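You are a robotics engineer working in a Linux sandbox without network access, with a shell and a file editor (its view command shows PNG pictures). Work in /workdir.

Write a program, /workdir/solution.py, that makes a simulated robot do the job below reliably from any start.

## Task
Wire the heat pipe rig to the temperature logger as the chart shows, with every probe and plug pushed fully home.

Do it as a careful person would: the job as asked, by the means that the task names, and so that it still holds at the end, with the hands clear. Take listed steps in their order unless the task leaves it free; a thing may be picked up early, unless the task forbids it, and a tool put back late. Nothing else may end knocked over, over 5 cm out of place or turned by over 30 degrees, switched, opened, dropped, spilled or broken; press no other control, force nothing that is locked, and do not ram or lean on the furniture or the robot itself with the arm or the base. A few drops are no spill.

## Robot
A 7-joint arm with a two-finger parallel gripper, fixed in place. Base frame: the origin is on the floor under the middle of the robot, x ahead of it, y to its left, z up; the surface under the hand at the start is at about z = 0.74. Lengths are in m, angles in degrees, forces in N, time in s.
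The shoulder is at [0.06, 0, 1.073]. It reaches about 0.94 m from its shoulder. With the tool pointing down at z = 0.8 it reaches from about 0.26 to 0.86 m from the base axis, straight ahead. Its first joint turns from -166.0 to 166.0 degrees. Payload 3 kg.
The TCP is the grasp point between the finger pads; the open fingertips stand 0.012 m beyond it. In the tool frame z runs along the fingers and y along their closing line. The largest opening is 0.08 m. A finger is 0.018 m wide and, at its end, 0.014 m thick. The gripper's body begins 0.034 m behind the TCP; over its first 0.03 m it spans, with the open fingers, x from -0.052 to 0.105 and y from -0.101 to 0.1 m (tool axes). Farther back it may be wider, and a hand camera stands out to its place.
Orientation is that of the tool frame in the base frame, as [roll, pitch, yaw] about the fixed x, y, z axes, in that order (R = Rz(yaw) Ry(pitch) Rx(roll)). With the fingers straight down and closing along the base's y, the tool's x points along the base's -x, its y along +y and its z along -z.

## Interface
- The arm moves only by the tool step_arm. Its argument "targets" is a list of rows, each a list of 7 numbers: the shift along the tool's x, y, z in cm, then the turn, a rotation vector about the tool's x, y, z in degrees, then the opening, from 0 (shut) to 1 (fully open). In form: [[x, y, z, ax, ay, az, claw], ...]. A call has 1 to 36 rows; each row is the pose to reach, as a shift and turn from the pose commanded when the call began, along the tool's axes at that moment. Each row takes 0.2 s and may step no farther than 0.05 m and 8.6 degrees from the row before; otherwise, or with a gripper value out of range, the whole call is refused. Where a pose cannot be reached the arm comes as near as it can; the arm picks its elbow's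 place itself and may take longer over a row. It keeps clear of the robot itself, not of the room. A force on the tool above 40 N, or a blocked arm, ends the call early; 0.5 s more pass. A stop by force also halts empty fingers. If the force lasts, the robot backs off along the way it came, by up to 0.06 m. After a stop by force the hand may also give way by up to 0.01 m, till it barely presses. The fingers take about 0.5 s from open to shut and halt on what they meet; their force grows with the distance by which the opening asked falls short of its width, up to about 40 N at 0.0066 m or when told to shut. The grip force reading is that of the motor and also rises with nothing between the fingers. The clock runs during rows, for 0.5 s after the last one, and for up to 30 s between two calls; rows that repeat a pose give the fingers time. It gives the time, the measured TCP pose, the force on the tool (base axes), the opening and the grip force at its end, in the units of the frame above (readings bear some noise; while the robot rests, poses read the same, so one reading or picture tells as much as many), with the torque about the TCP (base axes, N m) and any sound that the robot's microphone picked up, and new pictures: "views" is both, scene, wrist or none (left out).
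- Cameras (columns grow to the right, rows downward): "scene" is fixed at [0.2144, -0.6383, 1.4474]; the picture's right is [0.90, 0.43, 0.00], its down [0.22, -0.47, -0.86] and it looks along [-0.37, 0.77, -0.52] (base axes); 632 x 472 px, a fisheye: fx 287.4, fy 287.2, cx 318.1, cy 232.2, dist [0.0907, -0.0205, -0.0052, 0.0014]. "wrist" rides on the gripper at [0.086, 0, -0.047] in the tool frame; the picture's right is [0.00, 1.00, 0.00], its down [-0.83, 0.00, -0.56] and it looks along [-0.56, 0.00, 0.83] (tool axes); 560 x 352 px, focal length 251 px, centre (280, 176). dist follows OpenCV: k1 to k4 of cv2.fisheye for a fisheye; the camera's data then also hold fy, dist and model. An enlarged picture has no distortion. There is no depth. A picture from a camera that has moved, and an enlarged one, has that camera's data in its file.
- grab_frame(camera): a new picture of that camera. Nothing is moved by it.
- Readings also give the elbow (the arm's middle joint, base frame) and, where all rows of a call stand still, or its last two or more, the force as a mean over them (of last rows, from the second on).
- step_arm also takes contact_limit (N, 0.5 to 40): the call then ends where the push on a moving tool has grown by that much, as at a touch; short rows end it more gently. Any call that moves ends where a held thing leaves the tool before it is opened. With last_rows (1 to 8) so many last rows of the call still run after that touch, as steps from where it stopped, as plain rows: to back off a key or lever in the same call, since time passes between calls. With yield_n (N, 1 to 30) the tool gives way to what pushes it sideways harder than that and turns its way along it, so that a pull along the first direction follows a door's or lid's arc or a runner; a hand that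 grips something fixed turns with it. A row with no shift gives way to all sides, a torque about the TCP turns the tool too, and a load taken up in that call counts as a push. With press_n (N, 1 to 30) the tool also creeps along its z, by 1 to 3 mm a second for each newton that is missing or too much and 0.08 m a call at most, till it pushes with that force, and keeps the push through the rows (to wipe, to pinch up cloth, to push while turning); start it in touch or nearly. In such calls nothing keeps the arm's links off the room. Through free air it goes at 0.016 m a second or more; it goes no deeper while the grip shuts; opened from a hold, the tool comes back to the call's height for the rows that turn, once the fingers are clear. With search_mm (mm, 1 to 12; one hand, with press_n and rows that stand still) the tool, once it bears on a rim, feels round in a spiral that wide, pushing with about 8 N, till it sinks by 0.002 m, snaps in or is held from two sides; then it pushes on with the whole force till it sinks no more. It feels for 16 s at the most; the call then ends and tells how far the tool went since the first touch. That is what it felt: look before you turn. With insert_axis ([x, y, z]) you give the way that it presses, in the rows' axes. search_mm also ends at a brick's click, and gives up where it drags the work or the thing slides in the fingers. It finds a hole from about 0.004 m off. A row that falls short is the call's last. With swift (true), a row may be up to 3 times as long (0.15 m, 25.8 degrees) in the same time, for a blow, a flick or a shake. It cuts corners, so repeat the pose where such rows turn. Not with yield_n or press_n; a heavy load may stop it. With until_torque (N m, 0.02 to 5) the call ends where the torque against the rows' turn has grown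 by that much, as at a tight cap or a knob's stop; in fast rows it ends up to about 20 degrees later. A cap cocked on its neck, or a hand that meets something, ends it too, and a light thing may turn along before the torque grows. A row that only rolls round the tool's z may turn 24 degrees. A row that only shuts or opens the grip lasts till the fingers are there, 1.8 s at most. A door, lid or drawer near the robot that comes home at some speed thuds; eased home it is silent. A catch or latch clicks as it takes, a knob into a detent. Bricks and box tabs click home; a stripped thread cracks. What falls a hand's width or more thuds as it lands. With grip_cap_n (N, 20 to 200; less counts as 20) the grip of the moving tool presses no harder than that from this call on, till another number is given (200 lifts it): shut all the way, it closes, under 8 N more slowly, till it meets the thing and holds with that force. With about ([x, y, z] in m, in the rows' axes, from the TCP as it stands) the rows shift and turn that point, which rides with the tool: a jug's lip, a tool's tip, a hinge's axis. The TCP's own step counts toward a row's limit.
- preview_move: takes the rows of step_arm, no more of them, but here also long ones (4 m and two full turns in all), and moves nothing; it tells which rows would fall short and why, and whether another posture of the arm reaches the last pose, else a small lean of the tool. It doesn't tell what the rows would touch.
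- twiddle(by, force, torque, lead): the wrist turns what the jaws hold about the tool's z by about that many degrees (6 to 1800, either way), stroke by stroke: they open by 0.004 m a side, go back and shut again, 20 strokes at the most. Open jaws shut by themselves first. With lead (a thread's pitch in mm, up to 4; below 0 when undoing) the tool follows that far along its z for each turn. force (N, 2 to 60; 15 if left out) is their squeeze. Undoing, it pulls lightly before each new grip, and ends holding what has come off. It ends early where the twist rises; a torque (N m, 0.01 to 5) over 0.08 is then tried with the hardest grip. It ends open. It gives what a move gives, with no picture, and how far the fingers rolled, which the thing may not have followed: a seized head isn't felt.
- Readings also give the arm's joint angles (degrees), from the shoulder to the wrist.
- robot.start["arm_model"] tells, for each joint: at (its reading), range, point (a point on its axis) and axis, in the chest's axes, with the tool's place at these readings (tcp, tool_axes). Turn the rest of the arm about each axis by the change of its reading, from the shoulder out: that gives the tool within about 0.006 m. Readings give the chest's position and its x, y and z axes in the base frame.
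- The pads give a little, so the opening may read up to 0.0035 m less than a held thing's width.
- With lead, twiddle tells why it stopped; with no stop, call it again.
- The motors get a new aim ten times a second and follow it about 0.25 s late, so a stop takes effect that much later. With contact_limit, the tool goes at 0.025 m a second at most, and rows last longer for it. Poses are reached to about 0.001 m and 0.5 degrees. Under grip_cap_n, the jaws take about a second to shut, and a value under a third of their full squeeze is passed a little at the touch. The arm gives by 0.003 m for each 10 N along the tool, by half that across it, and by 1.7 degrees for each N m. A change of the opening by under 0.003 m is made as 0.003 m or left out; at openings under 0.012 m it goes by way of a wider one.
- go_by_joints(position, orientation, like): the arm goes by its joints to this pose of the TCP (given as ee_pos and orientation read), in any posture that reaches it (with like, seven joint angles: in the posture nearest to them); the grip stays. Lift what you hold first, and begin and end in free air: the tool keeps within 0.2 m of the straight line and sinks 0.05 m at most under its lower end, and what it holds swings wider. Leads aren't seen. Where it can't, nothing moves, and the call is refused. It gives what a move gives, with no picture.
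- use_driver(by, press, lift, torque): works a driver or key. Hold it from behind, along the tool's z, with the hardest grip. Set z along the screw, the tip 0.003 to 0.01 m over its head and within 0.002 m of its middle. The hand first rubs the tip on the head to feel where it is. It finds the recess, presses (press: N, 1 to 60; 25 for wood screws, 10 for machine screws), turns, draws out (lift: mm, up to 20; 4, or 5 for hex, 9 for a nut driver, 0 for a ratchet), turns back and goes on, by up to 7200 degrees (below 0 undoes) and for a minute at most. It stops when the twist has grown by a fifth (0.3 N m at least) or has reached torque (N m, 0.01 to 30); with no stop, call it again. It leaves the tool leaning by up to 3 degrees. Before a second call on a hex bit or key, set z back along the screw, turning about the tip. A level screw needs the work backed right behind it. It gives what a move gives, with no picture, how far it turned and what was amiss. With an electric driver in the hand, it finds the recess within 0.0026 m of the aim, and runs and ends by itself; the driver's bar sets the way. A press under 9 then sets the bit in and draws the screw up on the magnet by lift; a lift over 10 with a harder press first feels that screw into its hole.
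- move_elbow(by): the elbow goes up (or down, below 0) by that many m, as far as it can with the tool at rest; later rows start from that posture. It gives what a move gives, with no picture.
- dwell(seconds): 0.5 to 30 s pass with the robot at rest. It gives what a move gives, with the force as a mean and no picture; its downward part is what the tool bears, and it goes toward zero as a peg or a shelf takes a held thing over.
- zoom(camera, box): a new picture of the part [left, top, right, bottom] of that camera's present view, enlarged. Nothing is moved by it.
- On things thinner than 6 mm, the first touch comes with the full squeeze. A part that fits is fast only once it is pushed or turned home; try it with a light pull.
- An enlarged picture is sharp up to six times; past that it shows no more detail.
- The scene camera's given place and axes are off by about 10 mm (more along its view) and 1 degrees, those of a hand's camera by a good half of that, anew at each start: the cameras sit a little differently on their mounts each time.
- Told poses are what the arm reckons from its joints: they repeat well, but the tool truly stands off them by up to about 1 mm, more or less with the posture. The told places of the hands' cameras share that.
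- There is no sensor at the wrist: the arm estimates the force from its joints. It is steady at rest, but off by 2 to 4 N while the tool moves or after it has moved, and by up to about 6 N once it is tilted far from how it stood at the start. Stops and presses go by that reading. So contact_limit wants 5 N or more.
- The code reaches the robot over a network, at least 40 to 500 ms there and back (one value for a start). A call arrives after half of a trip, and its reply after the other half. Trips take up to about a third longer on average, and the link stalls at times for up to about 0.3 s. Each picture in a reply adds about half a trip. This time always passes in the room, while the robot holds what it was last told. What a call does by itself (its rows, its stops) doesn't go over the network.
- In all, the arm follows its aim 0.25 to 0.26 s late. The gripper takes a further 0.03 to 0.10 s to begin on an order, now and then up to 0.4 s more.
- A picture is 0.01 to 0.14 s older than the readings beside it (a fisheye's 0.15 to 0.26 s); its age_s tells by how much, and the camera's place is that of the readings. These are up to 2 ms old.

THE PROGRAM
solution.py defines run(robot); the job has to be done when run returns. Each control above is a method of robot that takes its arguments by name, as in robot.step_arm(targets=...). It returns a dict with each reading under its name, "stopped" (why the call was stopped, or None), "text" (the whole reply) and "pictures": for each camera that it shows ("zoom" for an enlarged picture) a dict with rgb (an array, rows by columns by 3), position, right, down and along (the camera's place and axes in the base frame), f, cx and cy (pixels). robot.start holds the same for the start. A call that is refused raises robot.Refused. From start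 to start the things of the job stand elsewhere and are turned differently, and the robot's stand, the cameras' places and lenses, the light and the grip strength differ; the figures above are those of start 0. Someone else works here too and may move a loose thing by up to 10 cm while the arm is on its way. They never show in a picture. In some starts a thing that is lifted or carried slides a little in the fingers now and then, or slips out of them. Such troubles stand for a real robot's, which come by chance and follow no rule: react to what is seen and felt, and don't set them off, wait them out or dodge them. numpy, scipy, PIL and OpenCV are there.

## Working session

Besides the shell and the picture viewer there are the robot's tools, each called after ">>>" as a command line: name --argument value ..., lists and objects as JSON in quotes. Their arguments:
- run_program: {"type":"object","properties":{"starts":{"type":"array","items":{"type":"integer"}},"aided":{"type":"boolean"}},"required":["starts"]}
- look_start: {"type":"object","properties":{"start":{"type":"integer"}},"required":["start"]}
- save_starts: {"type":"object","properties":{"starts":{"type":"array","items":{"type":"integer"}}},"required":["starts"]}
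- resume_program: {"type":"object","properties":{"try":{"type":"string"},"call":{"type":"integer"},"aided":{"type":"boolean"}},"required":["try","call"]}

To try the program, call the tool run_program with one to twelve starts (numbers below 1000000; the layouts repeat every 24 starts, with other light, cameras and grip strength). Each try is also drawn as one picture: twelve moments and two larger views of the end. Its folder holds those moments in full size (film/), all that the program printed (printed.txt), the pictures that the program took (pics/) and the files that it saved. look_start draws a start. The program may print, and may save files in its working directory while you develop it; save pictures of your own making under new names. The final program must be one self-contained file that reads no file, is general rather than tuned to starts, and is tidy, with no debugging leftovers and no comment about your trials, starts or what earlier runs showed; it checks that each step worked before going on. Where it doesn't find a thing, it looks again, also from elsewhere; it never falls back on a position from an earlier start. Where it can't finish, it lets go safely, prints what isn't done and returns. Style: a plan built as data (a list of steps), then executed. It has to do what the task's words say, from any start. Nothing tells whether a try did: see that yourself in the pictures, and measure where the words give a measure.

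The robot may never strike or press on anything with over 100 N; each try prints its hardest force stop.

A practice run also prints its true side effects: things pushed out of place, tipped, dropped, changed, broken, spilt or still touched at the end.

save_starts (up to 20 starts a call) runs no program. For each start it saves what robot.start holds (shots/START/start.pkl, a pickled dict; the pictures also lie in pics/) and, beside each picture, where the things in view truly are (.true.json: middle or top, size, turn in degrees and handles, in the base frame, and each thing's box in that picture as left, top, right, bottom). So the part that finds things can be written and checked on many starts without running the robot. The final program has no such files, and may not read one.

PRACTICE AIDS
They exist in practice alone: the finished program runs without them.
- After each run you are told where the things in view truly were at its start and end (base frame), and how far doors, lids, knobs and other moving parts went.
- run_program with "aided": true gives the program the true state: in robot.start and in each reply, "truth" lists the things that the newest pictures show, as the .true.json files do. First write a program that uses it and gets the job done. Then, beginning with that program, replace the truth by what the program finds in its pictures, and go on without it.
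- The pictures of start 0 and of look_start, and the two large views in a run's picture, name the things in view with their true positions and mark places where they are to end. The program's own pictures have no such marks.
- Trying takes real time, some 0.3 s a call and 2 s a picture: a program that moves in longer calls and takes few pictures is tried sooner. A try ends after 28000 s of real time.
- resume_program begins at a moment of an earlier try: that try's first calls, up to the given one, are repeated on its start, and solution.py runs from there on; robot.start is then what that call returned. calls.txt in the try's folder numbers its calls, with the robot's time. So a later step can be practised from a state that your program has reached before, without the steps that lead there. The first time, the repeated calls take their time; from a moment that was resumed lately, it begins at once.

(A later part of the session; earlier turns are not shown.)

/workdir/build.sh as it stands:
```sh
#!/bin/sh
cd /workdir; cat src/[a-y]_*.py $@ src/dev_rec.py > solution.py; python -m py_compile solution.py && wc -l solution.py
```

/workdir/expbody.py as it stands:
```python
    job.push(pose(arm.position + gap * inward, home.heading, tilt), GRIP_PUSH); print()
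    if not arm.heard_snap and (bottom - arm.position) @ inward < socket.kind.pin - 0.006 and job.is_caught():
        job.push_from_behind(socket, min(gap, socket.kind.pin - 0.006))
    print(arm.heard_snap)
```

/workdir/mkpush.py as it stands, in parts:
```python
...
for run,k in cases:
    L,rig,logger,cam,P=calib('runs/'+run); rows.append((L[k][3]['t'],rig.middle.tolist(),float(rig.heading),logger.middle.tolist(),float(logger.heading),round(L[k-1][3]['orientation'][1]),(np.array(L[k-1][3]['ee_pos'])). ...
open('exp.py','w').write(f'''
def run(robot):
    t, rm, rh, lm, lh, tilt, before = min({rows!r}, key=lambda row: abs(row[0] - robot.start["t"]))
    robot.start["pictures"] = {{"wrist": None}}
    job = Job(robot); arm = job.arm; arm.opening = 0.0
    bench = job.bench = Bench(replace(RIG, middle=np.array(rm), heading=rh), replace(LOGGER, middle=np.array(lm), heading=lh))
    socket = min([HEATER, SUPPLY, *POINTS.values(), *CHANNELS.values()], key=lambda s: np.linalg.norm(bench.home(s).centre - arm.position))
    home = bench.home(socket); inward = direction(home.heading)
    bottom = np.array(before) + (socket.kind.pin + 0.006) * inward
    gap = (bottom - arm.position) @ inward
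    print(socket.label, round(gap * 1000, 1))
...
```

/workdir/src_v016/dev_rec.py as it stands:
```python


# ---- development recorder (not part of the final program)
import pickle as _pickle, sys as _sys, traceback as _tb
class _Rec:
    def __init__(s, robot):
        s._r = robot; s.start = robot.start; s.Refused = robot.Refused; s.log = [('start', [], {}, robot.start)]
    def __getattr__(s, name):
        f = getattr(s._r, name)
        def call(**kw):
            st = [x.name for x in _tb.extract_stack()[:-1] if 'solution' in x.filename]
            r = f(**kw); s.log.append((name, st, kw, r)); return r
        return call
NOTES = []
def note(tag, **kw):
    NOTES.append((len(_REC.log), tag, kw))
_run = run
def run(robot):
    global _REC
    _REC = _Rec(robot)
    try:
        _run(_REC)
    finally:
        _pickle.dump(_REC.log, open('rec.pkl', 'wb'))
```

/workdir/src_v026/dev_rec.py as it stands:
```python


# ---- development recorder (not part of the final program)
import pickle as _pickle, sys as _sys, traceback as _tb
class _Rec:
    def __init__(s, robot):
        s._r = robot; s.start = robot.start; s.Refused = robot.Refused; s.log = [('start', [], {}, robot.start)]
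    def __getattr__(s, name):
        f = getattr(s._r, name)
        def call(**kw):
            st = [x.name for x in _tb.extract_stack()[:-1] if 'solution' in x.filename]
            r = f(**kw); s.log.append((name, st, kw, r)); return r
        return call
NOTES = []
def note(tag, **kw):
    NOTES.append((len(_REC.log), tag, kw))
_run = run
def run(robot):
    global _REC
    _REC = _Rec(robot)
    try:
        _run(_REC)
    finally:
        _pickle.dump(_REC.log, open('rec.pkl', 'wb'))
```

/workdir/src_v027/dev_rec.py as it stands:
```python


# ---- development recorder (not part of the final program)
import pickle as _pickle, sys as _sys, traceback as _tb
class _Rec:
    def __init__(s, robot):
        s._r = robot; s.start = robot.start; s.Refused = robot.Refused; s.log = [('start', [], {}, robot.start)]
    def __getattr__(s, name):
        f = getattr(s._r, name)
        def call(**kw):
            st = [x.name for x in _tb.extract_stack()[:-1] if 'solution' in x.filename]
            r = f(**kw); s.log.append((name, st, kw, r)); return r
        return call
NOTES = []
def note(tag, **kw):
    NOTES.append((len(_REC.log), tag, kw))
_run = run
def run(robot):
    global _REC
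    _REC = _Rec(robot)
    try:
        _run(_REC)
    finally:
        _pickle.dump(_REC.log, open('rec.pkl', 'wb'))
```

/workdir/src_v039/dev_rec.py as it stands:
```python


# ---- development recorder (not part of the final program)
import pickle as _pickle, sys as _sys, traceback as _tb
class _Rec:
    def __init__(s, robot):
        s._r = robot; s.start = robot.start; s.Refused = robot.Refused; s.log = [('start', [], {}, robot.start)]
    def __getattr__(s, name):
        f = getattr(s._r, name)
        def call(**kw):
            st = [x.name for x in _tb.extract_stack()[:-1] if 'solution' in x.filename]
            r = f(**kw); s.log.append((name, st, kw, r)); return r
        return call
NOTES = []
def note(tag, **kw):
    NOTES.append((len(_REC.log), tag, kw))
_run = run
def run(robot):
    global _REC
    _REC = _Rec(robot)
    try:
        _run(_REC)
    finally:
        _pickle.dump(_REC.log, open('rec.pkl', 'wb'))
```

```bash
cd /workdir && python3 il.py 031_start49 2>&1 | tail -n +69 | grep -v "grip t" | cut -c1-130 | head -90
```

```text
== B grip 33.8
336  t 594.4 [-21.1   0.4   5. ] rpy -0.1 4.8 0.2 F [ 0. -0.  1.] w 0.0161  
337 feel_for_hole t 609.2 [ 1.5  1.1 10.6] rpy 0.2 3.5 -0.6 F [-0. -1. -1.] w 0.016  10: it sank and bears again, or is held from 
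338 push t 611.3 [ 1.7  0.9 10.4] rpy 0.0 4.2 -0.1 F [-26.   1.   8.] w 0.016  
339 push t 612.4 [ 1.6  0.9 10.3] rpy -0.1 5.0 -0.1 F [-0. -0. -0.] w 0.016  
341 push_from_behind t 615.8 [-28.7  -0.1   8.3] rpy -0.1 5.0 -0.1 F [ 1. -1.  1.] w 0.0241  
343 push_from_behind>push t 620.2 [-16.8   0.3   7.6] rpy -0.1 5.0 -0.1 F [ 0. -0. -0.] w 0.01  
344 push_from_behind>push t 621.6 [-12.4   0.1   7.9] rpy -0.1 5.0 -0.1 F [ 0. -0. -0.] w 0.01  
345 push_from_behind>push t 622.8 [-12.5   0.2   8. ] rpy -0.1 5.0 -0.1 F [ 0. -1. -0.] w 0.01  
346 push_from_behind t 624.3 [-28.8  -0.1   8.1] rpy -0.1 5.1 -0.1 F [ 2. -1. -1.] w 0.01  
348  t 627.9 [-4.5 -0.2  6.1] rpy -0.1 5.0 -0.1 F [-0. -1.  1.] w 0.0241  
350  t 632.5 [-70.8  -0.5  43. ] rpy -0.1 5.1 -0.1 F [-0. -1. -0.] w 0.0  
== B grip 34.2
504  t 861.6 [-26.9   0.1  10. ] rpy 0.1 5.0 -0.4 F [-0. -3. -0.] w 0.0153  
505 feel_for_hole t 874.9 [-10.    1.1  13.8] rpy 0.2 4.0 -0.2 F [-2. -0.  0.] w 0.0153  10: it sank and bears again, or is held f
506 push t 877.5 [-7.4  0.8 12.6] rpy -0.2 3.8 -0.4 F [-31.   2.   7.] w 0.0153  
507 push t 878.5 [-7.6  0.8 12.2] rpy -0.1 4.7 -0.2 F [-5.  2.  1.] w 0.0153  
509 push_from_behind t 881.9 [-32.4  -0.8   8.2] rpy -0.1 4.8 -0.2 F [ 0. -1.  0.] w 0.0243  
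511 push_from_behind>push t 886.3 [-22.5   0.7   7. ] rpy -0.3 4.0 -0.3 F [-20.   2.   4.] w 0.0153  
512 push_from_behind>push t 887.8 [-19.9   0.5   6.5] rpy -0.3 4.0 -0.2 F [-22.   1.   4.] w 0.0153  
513 push_from_behind>push t 889.0 [-19.8   0.6   6.4] rpy -0.1 4.4 -0.2 F [-3. -1.  1.] w 0.0153  
514 push_from_behind t 890.5 [-31.9  -1.    8.6] rpy -0.1 4.7 -0.2 F [ 2. -1. -0.] w 0.0153  
516  t 893.7 [-9.  -0.1 10.1] rpy -0.1 4.7 -0.2 F [ 1. -1. -0.] w 0.0243  
518  t 898.3 [-75.8   0.2  43.1] rpy -0.1 4.7 -0.2 F [ 1. -0. -1.] w 0.0  
== B grip 34.2
553  t 950.9 [-29.2   0.4  11.6] rpy 0.0 23.1 0.1 F [ 0. -1.  0.] w 0.0153  
554 feel_for_hole t 955.0 [-11.2   0.5  13.2] rpy -0.7 22.8 0.0 F [-2. -1. -0.] w 0.0153  10: it sank and bears again, or is held 
555 push t 957.1 [-11.    0.5  13.2] rpy -0.2 22.1 0.1 F [-27.   1.   6.] w 0.0153  
556 push t 958.2 [-11.    0.7  12.9] rpy 0.1 22.7 0.2 F [-2. -2. -1.] w 0.0153  
558 push_from_behind t 961.6 [-29.7  -0.2   8.3] rpy 0.1 4.7 0.0 F [ 2. -2. -0.] w 0.0243  
560 push_from_behind>push t 965.8 [-23.3   0.2   6.4] rpy 0.0 3.9 0.0 F [-18.  -2.   3.] w 0.0153  
561 push_from_behind>push t 967.3 [-18.7   0.6   7. ] rpy 0.0 4.0 0.1 F [-19.  -1.   3.] w 0.0153  
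562 push_from_behind>push t 968.4 [-18.7   0.6   6.7] rpy 0.1 4.4 0.1 F [-4. -3.  1.] w 0.0153  
563 push_from_behind t 969.8 [-29.9   0.7   8.1] rpy 0.1 4.7 0.0 F [ 1. -2. -1.] w 0.0153  
565  t 972.8 [-13.3   0.3  11.5] rpy 0.0 23.1 0.1 F [ 0. -2. -1.] w 0.0243  
567  t 977.2 [-79.5   0.1  43.3] rpy 0.0 23.1 0.1 F [ 0. -2. -1.] w 0.0  
== B grip 33.6
621  t 1067.8 [-21.3  -0.3   9.4] rpy -0.1 5.1 -0.4 F [-1. -1.  0.] w 0.0153  
622 feel_for_hole t 1071.6 [-6.8  1.  11.2] rpy -0.4 4.3 -0.1 F [-1. -1.  0.] w 0.0153  10: it sank and bears again, or is held fr
623 push t 1074.3 [0.6 0.8 9.5] rpy -0.1 4.1 -0.2 F [-20.  -0.   4.] w 0.0153 snap 
624 push t 1075.4 [0.4 0.8 9.3] rpy -0.1 4.6 0.0 F [ 0. -1. -0.] w 0.0153  
== CH 1 grip 34.2
661  t 1137.6 [-25.7  -0.1  11.9] rpy 0.1 23.0 0.2 F [-0. -0. -2.] w 0.0231  
662 feel_for_hole t 1143.3 [-8.   1.3 12.8] rpy -0.4 20.6 0.2 F [ 0. -1. -1.] w 0.0231  10: it sank and bears again, or is held fr
663 push t 1145.6 [-3.8  1.1 11.7] rpy -0.5 22.2 0.0 F [-19.   4.   3.] w 0.0231 snap 
664 push t 1146.7 [-3.9  1.2 11.6] rpy -0.3 22.6 0.0 F [-2.  0. -0.] w 0.0231  
== C grip 34.3
682  t 1175.5 [-21.2   0.7   6. ] rpy 0.1 5.2 0.2 F [ 1. -2. -0.] w 0.0153  
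683 feel_for_hole t 1185.8 [-1.4  1.1  7.5] rpy -0.4 2.3 -0.9 F [-1. -2. -0.] w 0.0153 snap 10: it sank and bears again, or is hel
684 push t 1187.9 [-1.5  0.9  7. ] rpy -0.4 4.0 -0.4 F [-27.   1.   7.] w 0.0153  
685 push t 1189.0 [-1.7  0.8  6.6] rpy 0.0 4.7 -0.2 F [ 0. -2. -1.] w 0.0153  
== CH 4 grip 34.1
705  t 1220.7 [-25.4   0.6   7.2] rpy 0.1 22.9 0.0 F [-1. -0. -1.] w 0.0233  
706 feel_for_hole t 1228.8 [-7.4  2.   6.9] rpy -0.1 22.5 -1.2 F [-1.  0. -1.] w 0.0233  10: it sank and bears again, or is held f
707 push t 1231.2 [-3.5  1.1  6.8] rpy 0.1 22.7 0.0 F [-19.   5.   3.] w 0.0233 snap 
708 push t 1232.3 [-3.6  1.2  6.7] rpy 0.3 22.9 0.0 F [-0. -2. -1.] w 0.0233  
== D grip 33.9
737  t 1270.3 [-20.5  -0.4   5.9] rpy 0.1 5.1 0.0 F [ 1. -0. -0.] w 0.0153  
738 feel_for_hole t 1278.7 [-4.5  0.9  6.2] rpy -0.8 4.1 -0.3 F [ 0. -0. -0.] w 0.0153 snap 10: it sank and bears again, or is hel
739 push t 1281.2 [-2.4  0.8  5.3] rpy -0.2 4.1 -0.2 F [-28.   5.   8.] w 0.0153  
740 push t 1282.3 [-2.6  0.9  5. ] rpy 0.0 4.8 -0.1 F [-3.  2.  1.] w 0.0153  
== CH 3 grip 33.9
775  t 1335.5 [-24.6   0.5  11.8] rpy 0.1 23.2 -0.1 F [-0. -1. -1.] w 0.0231  
776 feel_for_hole t 1340.0 [-3.   1.5 12.2] rpy 0.3 21.4 -0.2 F [-1. -1. -1.] w 0.0231 snap 10: it sank and bears again, or is hel
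777 push t 1342.1 [-3.1  1.1 11.7] rpy -0.4 22.5 -0.3 F [-24.   8.   2.] w 0.0231  
778 push t 1343.2 [-3.1  1.1 11.5] rpy -0.1 22.8 -0.1 F [-1. -0. -3.] w 0.0231  
```

>>> resume_program --try "031_start49" --call 288

```text
start 49: the program ran to its end; ended at 542 s after 2 calls; force stops 2, the hardest at 41 N; side effects: none; picture: runs/040_start49/film.png
truly, at the start (base frame, m): heater lead middle [0.569, 0.28, 0.743]; red plug middle [0.395, 0.473, 0.748], turned 42.0 degrees; red plug middle [0.743, 0.087, 0.748], turned -138.0 degrees; thermocouple lead middle [0.661, 0.108, 0.743]; steel probe middle [0.467, 0.284, 0.748], turned 48.0 degrees; yellow plug middle [0.854, -0.069, 0.748], turned -132.0 degrees; thermocouple lead middle [0.57, 0.149, 0.743]; steel probe middle [0.402, 0.349, 0.748], turned 40.0 degrees; yellow plug middle [0.739, -0.052, 0.748], turned -140.0 degrees; thermocouple lead middle [0.564, 0.076, 0.743]; steel probe middle [0.397, 0.278, 0.748], turned 40.0 degrees; yellow plug middle [0.739, -0.118, 0.748], turned -137.0 degrees; thermocouple lead middle [0.474, 0.136, 0.743]; steel probe middle [0.311, 0.341, 0.748], turned 39.0 degrees; yellow plug middle [0.637, -0.069, 0.748], turned -141.0 degrees
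truly, at the end (base frame, m): heater lead middle [0.505, 0.069, 0.743]; red plug middle [0.335, 0.266, 0.748], turned 46.0 degrees; red plug middle [0.674, -0.128, 0.748], turned -135.0 degrees; thermocouple lead middle [0.615, 0.195, 0.756]; steel probe middle [0.532, 0.39, 0.782], turned -45.0 degrees; yellow plug middle [0.814, 0.107, 0.782], turned -45.0 degrees; thermocouple lead middle [0.52, 0.079, 0.745]; steel probe middle [0.472, 0.257, 0.748], turned -44.0 degrees; yellow plug middle [0.726, -0.062, 0.748], turned -131.0 degrees; thermocouple lead middle [0.555, 0.069, 0.743]; steel probe middle [0.395, 0.275, 0.748], turned 28.0 degrees; yellow plug middle [0.739, -0.118, 0.748], turned -137.0 degrees; thermocouple lead middle [0.474, 0.136, 0.743]; steel probe middle [0.311, 0.341, 0.748], turned 39.0 degrees; yellow plug middle [0.637, -0.069, 0.748], turned -141.0 degrees; wiring chart middle [0.876, 0.385, 0.918], turned -45.0 degrees
B -60.4

caught False False
```

```bash
cd /workdir && python3 - <<'EOF'
s=open('mkpush.py').read()
s=s.replace("rows.append((L[k][3]['t'],","rows.append((list(map(float,L[k][3]['ee_pos'])),").replace('''key=lambda row: abs(row[0] - robot.start["t"]))''','''key=lambda row: np.linalg.norm(np.array(row[0]) - robot.start["ee_pos"]))
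    print("off", np.round((np.array(t) - robot.start["ee_pos"]) * 1000, 1), robot.start["t"])''')
open('mkpush.py','w').write(s)
EOF
python3 mkpush.py; sed -n 286,290p runs/031_start49/calls.txt | cut -c1-200; cat runs/040_start49/calls.txt | tail -4 | cut -c1-200
```

```text
1789 solution.py
286 504.9 s step_arm
287 507.1 s step_arm
288 517.3 s step_arm
289 519.4 s step_arm
290 520.7 s step_arm
287 526.1 s step_arm
288 538.9 s step_arm
289 540.0 s step_arm
290 541.9 s step_arm
```

>>> resume_program --try "031_start49" --call 288

```text
start 49: the program ran to its end; ended at 542 s after 2 calls; force stops 0; side effects: none; picture: runs/041_start49/film.png
truly, at the start (base frame, m): heater lead middle [0.569, 0.28, 0.743]; red plug middle [0.395, 0.473, 0.748], turned 42.0 degrees; red plug middle [0.743, 0.087, 0.748], turned -138.0 degrees; thermocouple lead middle [0.661, 0.108, 0.743]; steel probe middle [0.467, 0.284, 0.748], turned 48.0 degrees; yellow plug middle [0.854, -0.069, 0.748], turned -132.0 degrees; thermocouple lead middle [0.57, 0.149, 0.743]; steel probe middle [0.402, 0.349, 0.748], turned 40.0 degrees; yellow plug middle [0.739, -0.052, 0.748], turned -140.0 degrees; thermocouple lead middle [0.564, 0.076, 0.743]; steel probe middle [0.397, 0.278, 0.748], turned 40.0 degrees; yellow plug middle [0.739, -0.118, 0.748], turned -137.0 degrees; thermocouple lead middle [0.474, 0.136, 0.743]; steel probe middle [0.311, 0.341, 0.748], turned 39.0 degrees; yellow plug middle [0.637, -0.069, 0.748], turned -141.0 degrees
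truly, at the end (base frame, m): heater lead middle [0.505, 0.069, 0.743]; red plug middle [0.335, 0.266, 0.748], turned 46.0 degrees; red plug middle [0.674, -0.128, 0.748], turned -135.0 degrees; thermocouple lead middle [0.615, 0.195, 0.756]; steel probe middle [0.532, 0.39, 0.782], turned -45.0 degrees; yellow plug middle [0.814, 0.107, 0.782], turned -45.0 degrees; thermocouple lead middle [0.52, 0.079, 0.745]; steel probe middle [0.472, 0.257, 0.748], turned -44.0 degrees; yellow plug middle [0.726, -0.062, 0.748], turned -131.0 degrees; thermocouple lead middle [0.555, 0.069, 0.743]; steel probe middle [0.395, 0.275, 0.748], turned 28.0 degrees; yellow plug middle [0.739, -0.118, 0.748], turned -137.0 degrees; thermocouple lead middle [0.474, 0.136, 0.743]; steel probe middle [0.311, 0.341, 0.748], turned 39.0 degrees; yellow plug middle [0.637, -0.069, 0.748], turned -141.0 degrees; wiring chart middle [0.876, 0.385, 0.918], turned -45.0 degrees
off [-42.3 -40.4 -51.3] 538.9
B -61.0

caught False False
```

```bash
cd /workdir && ./build.sh
```

```text
1772 solution.py
```

>>> run_program --starts '[48,73,22,23,56,78]'

```text
start 48: the program ran to its end; ended at 568 s after 357 calls; force stops 0; side effects: none; picture: runs/042_start48/film.png
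truly, at the start (base frame, m): heater lead middle [0.521, 0.337, 0.743]; red plug middle [0.364, 0.544, 0.748], turned 37.0 degrees; red plug middle [0.679, 0.131, 0.748], turned -143.0 degrees; thermocouple lead middle [0.65, 0.215, 0.743]; steel probe middle [0.475, 0.41, 0.748], turned 43.0 degrees; yellow plug middle [0.824, 0.019, 0.748], turned -138.0 degrees; thermocouple lead middle [0.486, 0.282, 0.743]; steel probe middle [0.327, 0.49, 0.748], turned 37.0 degrees; yellow plug middle [0.645, 0.074, 0.748], turned -143.0 degrees; thermocouple lead middle [0.546, 0.12, 0.743]; steel probe middle [0.34, 0.283, 0.748], turned 52.0 degrees; yellow plug middle [0.751, -0.043, 0.748], turned -128.0 degrees; thermocouple lead middle [0.48, 0.064, 0.743]; steel probe middle [0.287, 0.241, 0.748], turned 48.0 degrees; yellow plug middle [0.673, -0.113, 0.748], turned -132.0 degrees
truly, at the end (base frame, m): heater lead middle [0.475, 0.305, 0.756]; red plug middle [0.421, 0.498, 0.782], turned -45.0 degrees; red plug middle [0.672, 0.247, 0.782], turned -45.0 degrees; thermocouple lead middle [0.617, 0.185, 0.756]; steel probe middle [0.539, 0.383, 0.782], turned -45.0 degrees; yellow plug middle [0.815, 0.107, 0.782], turned -45.0 degrees; thermocouple lead middle [0.543, 0.261, 0.762]; steel probe middle [0.461, 0.461, 0.782], turned -45.0 degrees; yellow plug middle [0.744, 0.178, 0.782], turned -45.0 degrees; thermocouple lead middle [0.524, 0.232, 0.757]; steel probe middle [0.5, 0.422, 0.782], turned -45.0 degrees; yellow plug middle [0.708, 0.213, 0.782], turned -45.0 degrees; thermocouple lead middle [0.593, 0.157, 0.758]; steel probe middle [0.578, 0.344, 0.782], turned -45.0 degrees; yellow plug middle [0.779, 0.143, 0.782], turned -45.0 degrees
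The chart reads: HEATER to SUPPLY, A to CH 2, B to CH 1, C to CH 4, D to CH 3
moved s ; moved y ; moved s ; moved r ; HEATER; SUPPLY; A; -> 1.7 17 S CH 2; B; CH 1; -> 7.3 25  -> 7.2 25  -> 5.5 21  -> 4.8 24  -> -0.4 13  -> -0.3 30  -> -5.5 14  caught True -> 2.5 10  -> -0.4 23 S C; CH 4; -> -1.7 19 S D; CH 3; 
All five leads are wired, with every end home.

start 73: the program ran to its end; ended at 509 s after 326 calls; force stops 0; side effects: none; picture: runs/042_start73/film.png
truly, at the start (base frame, m): heater lead middle [0.57, 0.28, 0.743]; red plug middle [0.396, 0.473, 0.748], turned 42.0 degrees; red plug middle [0.743, 0.087, 0.748], turned -138.0 degrees; thermocouple lead middle [0.661, 0.107, 0.743]; steel probe middle [0.467, 0.284, 0.748], turned 48.0 degrees; yellow plug middle [0.854, -0.069, 0.748], turned -132.0 degrees; thermocouple lead middle [0.571, 0.148, 0.743]; steel probe middle [0.402, 0.349, 0.748], turned 40.0 degrees; yellow plug middle [0.739, -0.052, 0.748], turned -140.0 degrees; thermocouple lead middle [0.564, 0.076, 0.743]; steel probe middle [0.397, 0.278, 0.748], turned 40.0 degrees; yellow plug middle [0.739, -0.119, 0.748], turned -137.0 degrees; thermocouple lead middle [0.474, 0.136, 0.743]; steel probe middle [0.311, 0.341, 0.748], turned 39.0 degrees; yellow plug middle [0.637, -0.069, 0.748], turned -141.0 degrees
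truly, at the end (base frame, m): heater lead middle [0.545, 0.233, 0.757]; red plug middle [0.491, 0.428, 0.782], turned -45.0 degrees; red plug middle [0.742, 0.177, 0.782], turned -45.0 degrees; thermocouple lead middle [0.617, 0.193, 0.757]; steel probe middle [0.532, 0.39, 0.782], turned -45.0 degrees; yellow plug middle [0.815, 0.107, 0.782], turned -45.0 degrees; thermocouple lead middle [0.684, 0.122, 0.756]; steel probe middle [0.61, 0.312, 0.782], turned -45.0 degrees; yellow plug middle [0.885, 0.037, 0.782], turned -45.0 degrees; thermocouple lead middle [0.618, 0.154, 0.759]; steel probe middle [0.571, 0.351, 0.782], turned -45.0 degrees; yellow plug middle [0.779, 0.143, 0.782], turned -45.0 degrees; thermocouple lead middle [0.665, 0.086, 0.758]; steel probe middle [0.648, 0.274, 0.782], turned -45.0 degrees; yellow plug middle [0.85, 0.072, 0.782], turned -45.0 degrees
The chart reads: HEATER to SUPPLY, A to CH 2, B to CH 1, C to CH 4, D to CH 3
moved r ; moved r ; A; CH 2; -> -0.0 18 S B; CH 1; -> 0.1 18 S C; CH 4; -> 0.1 21 S HEATER; moved r ; SUPPLY; D; -> 4.2 26  -> 3.8 26  -> 0.4 16 S CH 3; -> -0.5 21 S 
All five leads are wired, with every end home.

start 22: the program ran to its end; ended at 502 s after 321 calls; force stops 1, the hardest at 41 N; side effects: none; picture: runs/042_start22/film.png
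truly, at the start (base frame, m): heater lead middle [0.652, 0.201, 0.743]; red plug middle [0.453, 0.369, 0.748], turned 53.0 degrees; red plug middle [0.84, 0.022, 0.748], turned -135.0 degrees; thermocouple lead middle [0.593, 0.271, 0.745]; steel probe middle [0.428, 0.472, 0.748], turned 44.0 degrees; yellow plug middle [0.757, 0.073, 0.752], turned -130.0 degrees; thermocouple lead middle [0.575, 0.218, 0.744]; steel probe middle [0.381, 0.394, 0.748], turned 41.0 degrees; yellow plug middle [0.762, 0.036, 0.748], turned -145.0 degrees; thermocouple lead middle [0.544, 0.219, 0.743]; steel probe middle [0.386, 0.428, 0.748], turned 38.0 degrees; yellow plug middle [0.696, 0.006, 0.748], turned -144.0 degrees; thermocouple lead middle [0.59, 0.033, 0.743]; steel probe middle [0.401, 0.214, 0.748], turned 46.0 degrees; yellow plug middle [0.779, -0.148, 0.748], turned -134.0 degrees
truly, at the end (base frame, m): heater lead middle [0.582, 0.268, 0.757]; red plug middle [0.527, 0.463, 0.782], turned -45.0 degrees; red plug middle [0.778, 0.212, 0.782], turned -45.0 degrees; thermocouple lead middle [0.653, 0.229, 0.757]; steel probe middle [0.567, 0.426, 0.782], turned -45.0 degrees; yellow plug middle [0.85, 0.143, 0.782], turned -45.0 degrees; thermocouple lead middle [0.63, 0.2, 0.756]; steel probe middle [0.606, 0.387, 0.782], turned -45.0 degrees; yellow plug middle [0.815, 0.178, 0.782], turned -45.0 degrees; thermocouple lead middle [0.72, 0.146, 0.764]; steel probe middle [0.645, 0.348, 0.782], turned -45.0 degrees; yellow plug middle [0.921, 0.072, 0.782], turned -45.0 degrees; thermocouple lead middle [0.7, 0.121, 0.758]; steel probe middle [0.684, 0.309, 0.782], turned -45.0 degrees; yellow plug middle [0.885, 0.107, 0.782], turned -45.0 degrees
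The chart reads: HEATER to SUPPLY, A to CH 2, B to CH 1, C to CH 4, D to CH 3
moved s ; A; CH 2; HEATER; moved r ; SUPPLY; moved s ; B; CH 1; -> -1.4 17 S C; -> 0.6 18 S CH 4; -> -0.4 31 S D; CH 3; 
All five leads are wired, with every end home.

start 23: the program ran to its end; ended at 636 s after 385 calls; force stops 0; side effects: none; picture: runs/042_start23/film.png
truly, at the start (base frame, m): heater lead middle [0.672, 0.228, 0.743]; red plug middle [0.48, 0.403, 0.748], turned 49.0 degrees; red plug middle [0.862, 0.051, 0.75], turned -132.0 degrees; thermocouple lead middle [0.532, 0.288, 0.743]; steel probe middle [0.349, 0.476, 0.748], turned 44.0 degrees; yellow plug middle [0.715, 0.1, 0.748], turned -136.0 degrees; thermocouple lead middle [0.737, 0.186, 0.743]; steel probe middle [0.527, 0.338, 0.748], turned 65.0 degrees; yellow plug middle [0.933, 0.016, 0.748], turned -128.0 degrees; thermocouple lead middle [0.489, 0.211, 0.744]; steel probe middle [0.3, 0.393, 0.748], turned 46.0 degrees; yellow plug middle [0.663, 0.016, 0.748], turned -148.0 degrees; thermocouple lead middle [0.535, 0.153, 0.743]; steel probe middle [0.329, 0.315, 0.748], turned 51.0 degrees; yellow plug middle [0.743, -0.002, 0.748], turned -134.0 degrees
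truly, at the end (base frame, m): heater lead middle [0.549, 0.34, 0.76]; red plug middle [0.491, 0.498, 0.782], turned -45.0 degrees; red plug middle [0.741, 0.247, 0.782], turned -47.0 degrees; thermocouple lead middle [0.594, 0.237, 0.756]; steel probe middle [0.571, 0.422, 0.782], turned -45.0 degrees; yellow plug middle [0.779, 0.213, 0.782], turned -45.0 degrees; thermocouple lead middle [0.636, 0.261, 0.757]; steel probe middle [0.532, 0.461, 0.782], turned -45.0 degrees; yellow plug middle [0.815, 0.178, 0.782], turned -45.0 degrees; thermocouple lead middle [0.686, 0.192, 0.763]; steel probe middle [0.61, 0.383, 0.782], turned -45.0 degrees; yellow plug middle [0.885, 0.107, 0.782], turned -45.0 degrees; thermocouple lead middle [0.665, 0.157, 0.758]; steel probe middle [0.648, 0.344, 0.782], turned -45.0 degrees; yellow plug middle [0.85, 0.143, 0.782], turned -45.0 degrees
The chart reads: HEATER to SUPPLY, A to CH 2, B to CH 1, C to CH 4, D to CH 3
moved r ; moved r ; Trying again: the fingers hold 0 mm instead of 30 mm.
drag yellow plug [0.378 0.028] [0.314 0.057] [0.314 0.217] 40 0.0028
HEATER; moved r ; singles 0 [('s', 0.54)]; SUPPLY; singles 0 [('s', 0.54)]; A; -> 4.3 17 S margins [ 6. 84.  6. 76.]; moved y 0.07; CH 2; B; moved y ; CH 1; C; CH 4; D; CH 3; -> -0.8 18 S 
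All five leads are wired, with every end home.

start 56: the program ran to its end; ended at 617 s after 397 calls; force stops 0; side effects: none; picture: runs/042_start56/film.png
truly, at the start (base frame, m): heater lead middle [0.566, 0.401, 0.743]; red plug middle [0.382, 0.585, 0.748], turned 46.0 degrees; red plug middle [0.734, 0.204, 0.748], turned -143.0 degrees; thermocouple lead middle [0.603, 0.225, 0.743]; steel probe middle [0.413, 0.405, 0.748], turned 47.0 degrees; yellow plug middle [0.794, 0.046, 0.748], turned -133.0 degrees; thermocouple lead middle [0.656, 0.242, 0.743]; steel probe middle [0.485, 0.44, 0.748], turned 39.0 degrees; yellow plug middle [0.843, 0.057, 0.748], turned -137.0 degrees; thermocouple lead middle [0.575, 0.156, 0.743]; steel probe middle [0.382, 0.333, 0.748], turned 47.0 degrees; yellow plug middle [0.767, -0.022, 0.748], turned -133.0 degrees; thermocouple lead middle [0.496, 0.123, 0.743]; steel probe middle [0.322, 0.319, 0.748], turned 42.0 degrees; yellow plug middle [0.67, -0.073, 0.748], turned -138.0 degrees
truly, at the end (base frame, m): heater lead middle [0.507, 0.344, 0.755]; red plug middle [0.456, 0.533, 0.781], turned -45.0 degrees; red plug middle [0.707, 0.283, 0.782], turned -45.0 degrees; thermocouple lead middle [0.579, 0.301, 0.757]; steel probe middle [0.496, 0.496, 0.782], turned -45.0 degrees; yellow plug middle [0.779, 0.213, 0.782], turned -45.0 degrees; thermocouple lead middle [0.558, 0.271, 0.756]; steel probe middle [0.535, 0.457, 0.782], turned -45.0 degrees; yellow plug middle [0.744, 0.249, 0.782], turned -45.0 degrees; thermocouple lead middle [0.649, 0.217, 0.764]; steel probe middle [0.574, 0.418, 0.782], turned -45.0 degrees; yellow plug middle [0.85, 0.143, 0.782], turned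 -45.0 degrees; thermocouple lead middle [0.629, 0.192, 0.758]; steel probe middle [0.613, 0.38, 0.782], turned -45.0 degrees; yellow plug middle [0.815, 0.178, 0.782], turned -45.0 degrees
The chart reads: HEATER to SUPPLY, A to CH 2, B to CH 1, C to CH 4, D to CH 3
moved y ; moved s ; moved r ; moved r ; A; moved y ; Trying again: the fingers hold 26 mm instead of 24 mm.
moved y ; CH 2; HEATER; SUPPLY; B; -> 2.1 14 S CH 1; -> -1.8 16 S C; CH 4; D; CH 3; 
All five leads are wired, with every end home.

start 78: the program ran to its end; ended at 494 s after 326 calls; force stops 0; side effects: none; picture: runs/042_start78/film.png
truly, at the start (base frame, m): heater lead middle [0.716, -0.228, 0.743]; red plug middle [0.691, 0.03, 0.748], turned 5.0 degrees; red plug middle [0.74, -0.487, 0.748], turned -175.0 degrees; thermocouple lead middle [0.644, -0.136, 0.743]; steel probe middle [0.643, 0.126, 0.748], turned 0.0 degrees; yellow plug middle [0.646, -0.398, 0.748], turned -180.0 degrees; thermocouple lead middle [0.583, -0.181, 0.743]; steel probe middle [0.58, 0.081, 0.748], turned 1.0 degrees; yellow plug middle [0.586, -0.443, 0.748], turned -179.0 degrees; thermocouple lead middle [0.544, -0.255, 0.743]; steel probe middle [0.532, 0.006, 0.748], turned 3.0 degrees; yellow plug middle [0.556, -0.517, 0.748], turned -177.0 degrees; thermocouple lead middle [0.496, -0.114, 0.743]; steel probe middle [0.494, 0.148, 0.748], turned 1.0 degrees; yellow plug middle [0.499, -0.376, 0.748], turned -179.0 degrees
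truly, at the end (base frame, m): heater lead middle [0.652, -0.07, 0.756]; red plug middle [0.75, 0.105, 0.782], turned -90.0 degrees; red plug middle [0.75, -0.25, 0.782], turned -90.0 degrees; thermocouple lead middle [0.668, -0.15, 0.761]; steel probe middle [0.752, 0.05, 0.782], turned -89.0 degrees; yellow plug middle [0.752, -0.35, 0.782], turned -90.0 degrees; thermocouple lead middle [0.636, -0.153, 0.756]; steel probe middle [0.752, -0.005, 0.782], turned -90.0 degrees; yellow plug middle [0.752, -0.3, 0.782], turned -90.0 degrees; thermocouple lead middle [0.662, -0.255, 0.764]; steel probe middle [0.752, -0.06, 0.782], turned -90.0 degrees; yellow plug middle [0.752, -0.45, 0.782], turned -90.0 degrees; thermocouple lead middle [0.631, -0.259, 0.758]; steel probe middle [0.752, -0.115, 0.782], turned -90.0 degrees; yellow plug middle [0.752, -0.4, 0.782], turned -90.0 degrees
The chart reads: HEATER to SUPPLY, A to CH 2, B to CH 1, C to CH 4, D to CH 3
moved r ; moved r ; HEATER; SUPPLY; moved s ; A; -> -0.5 16 S CH 2; -> 0.5 18  -> -1.2 22 S B; CH 1; C; CH 4; D; CH 3; 
All five leads are wired, with every end home.
```

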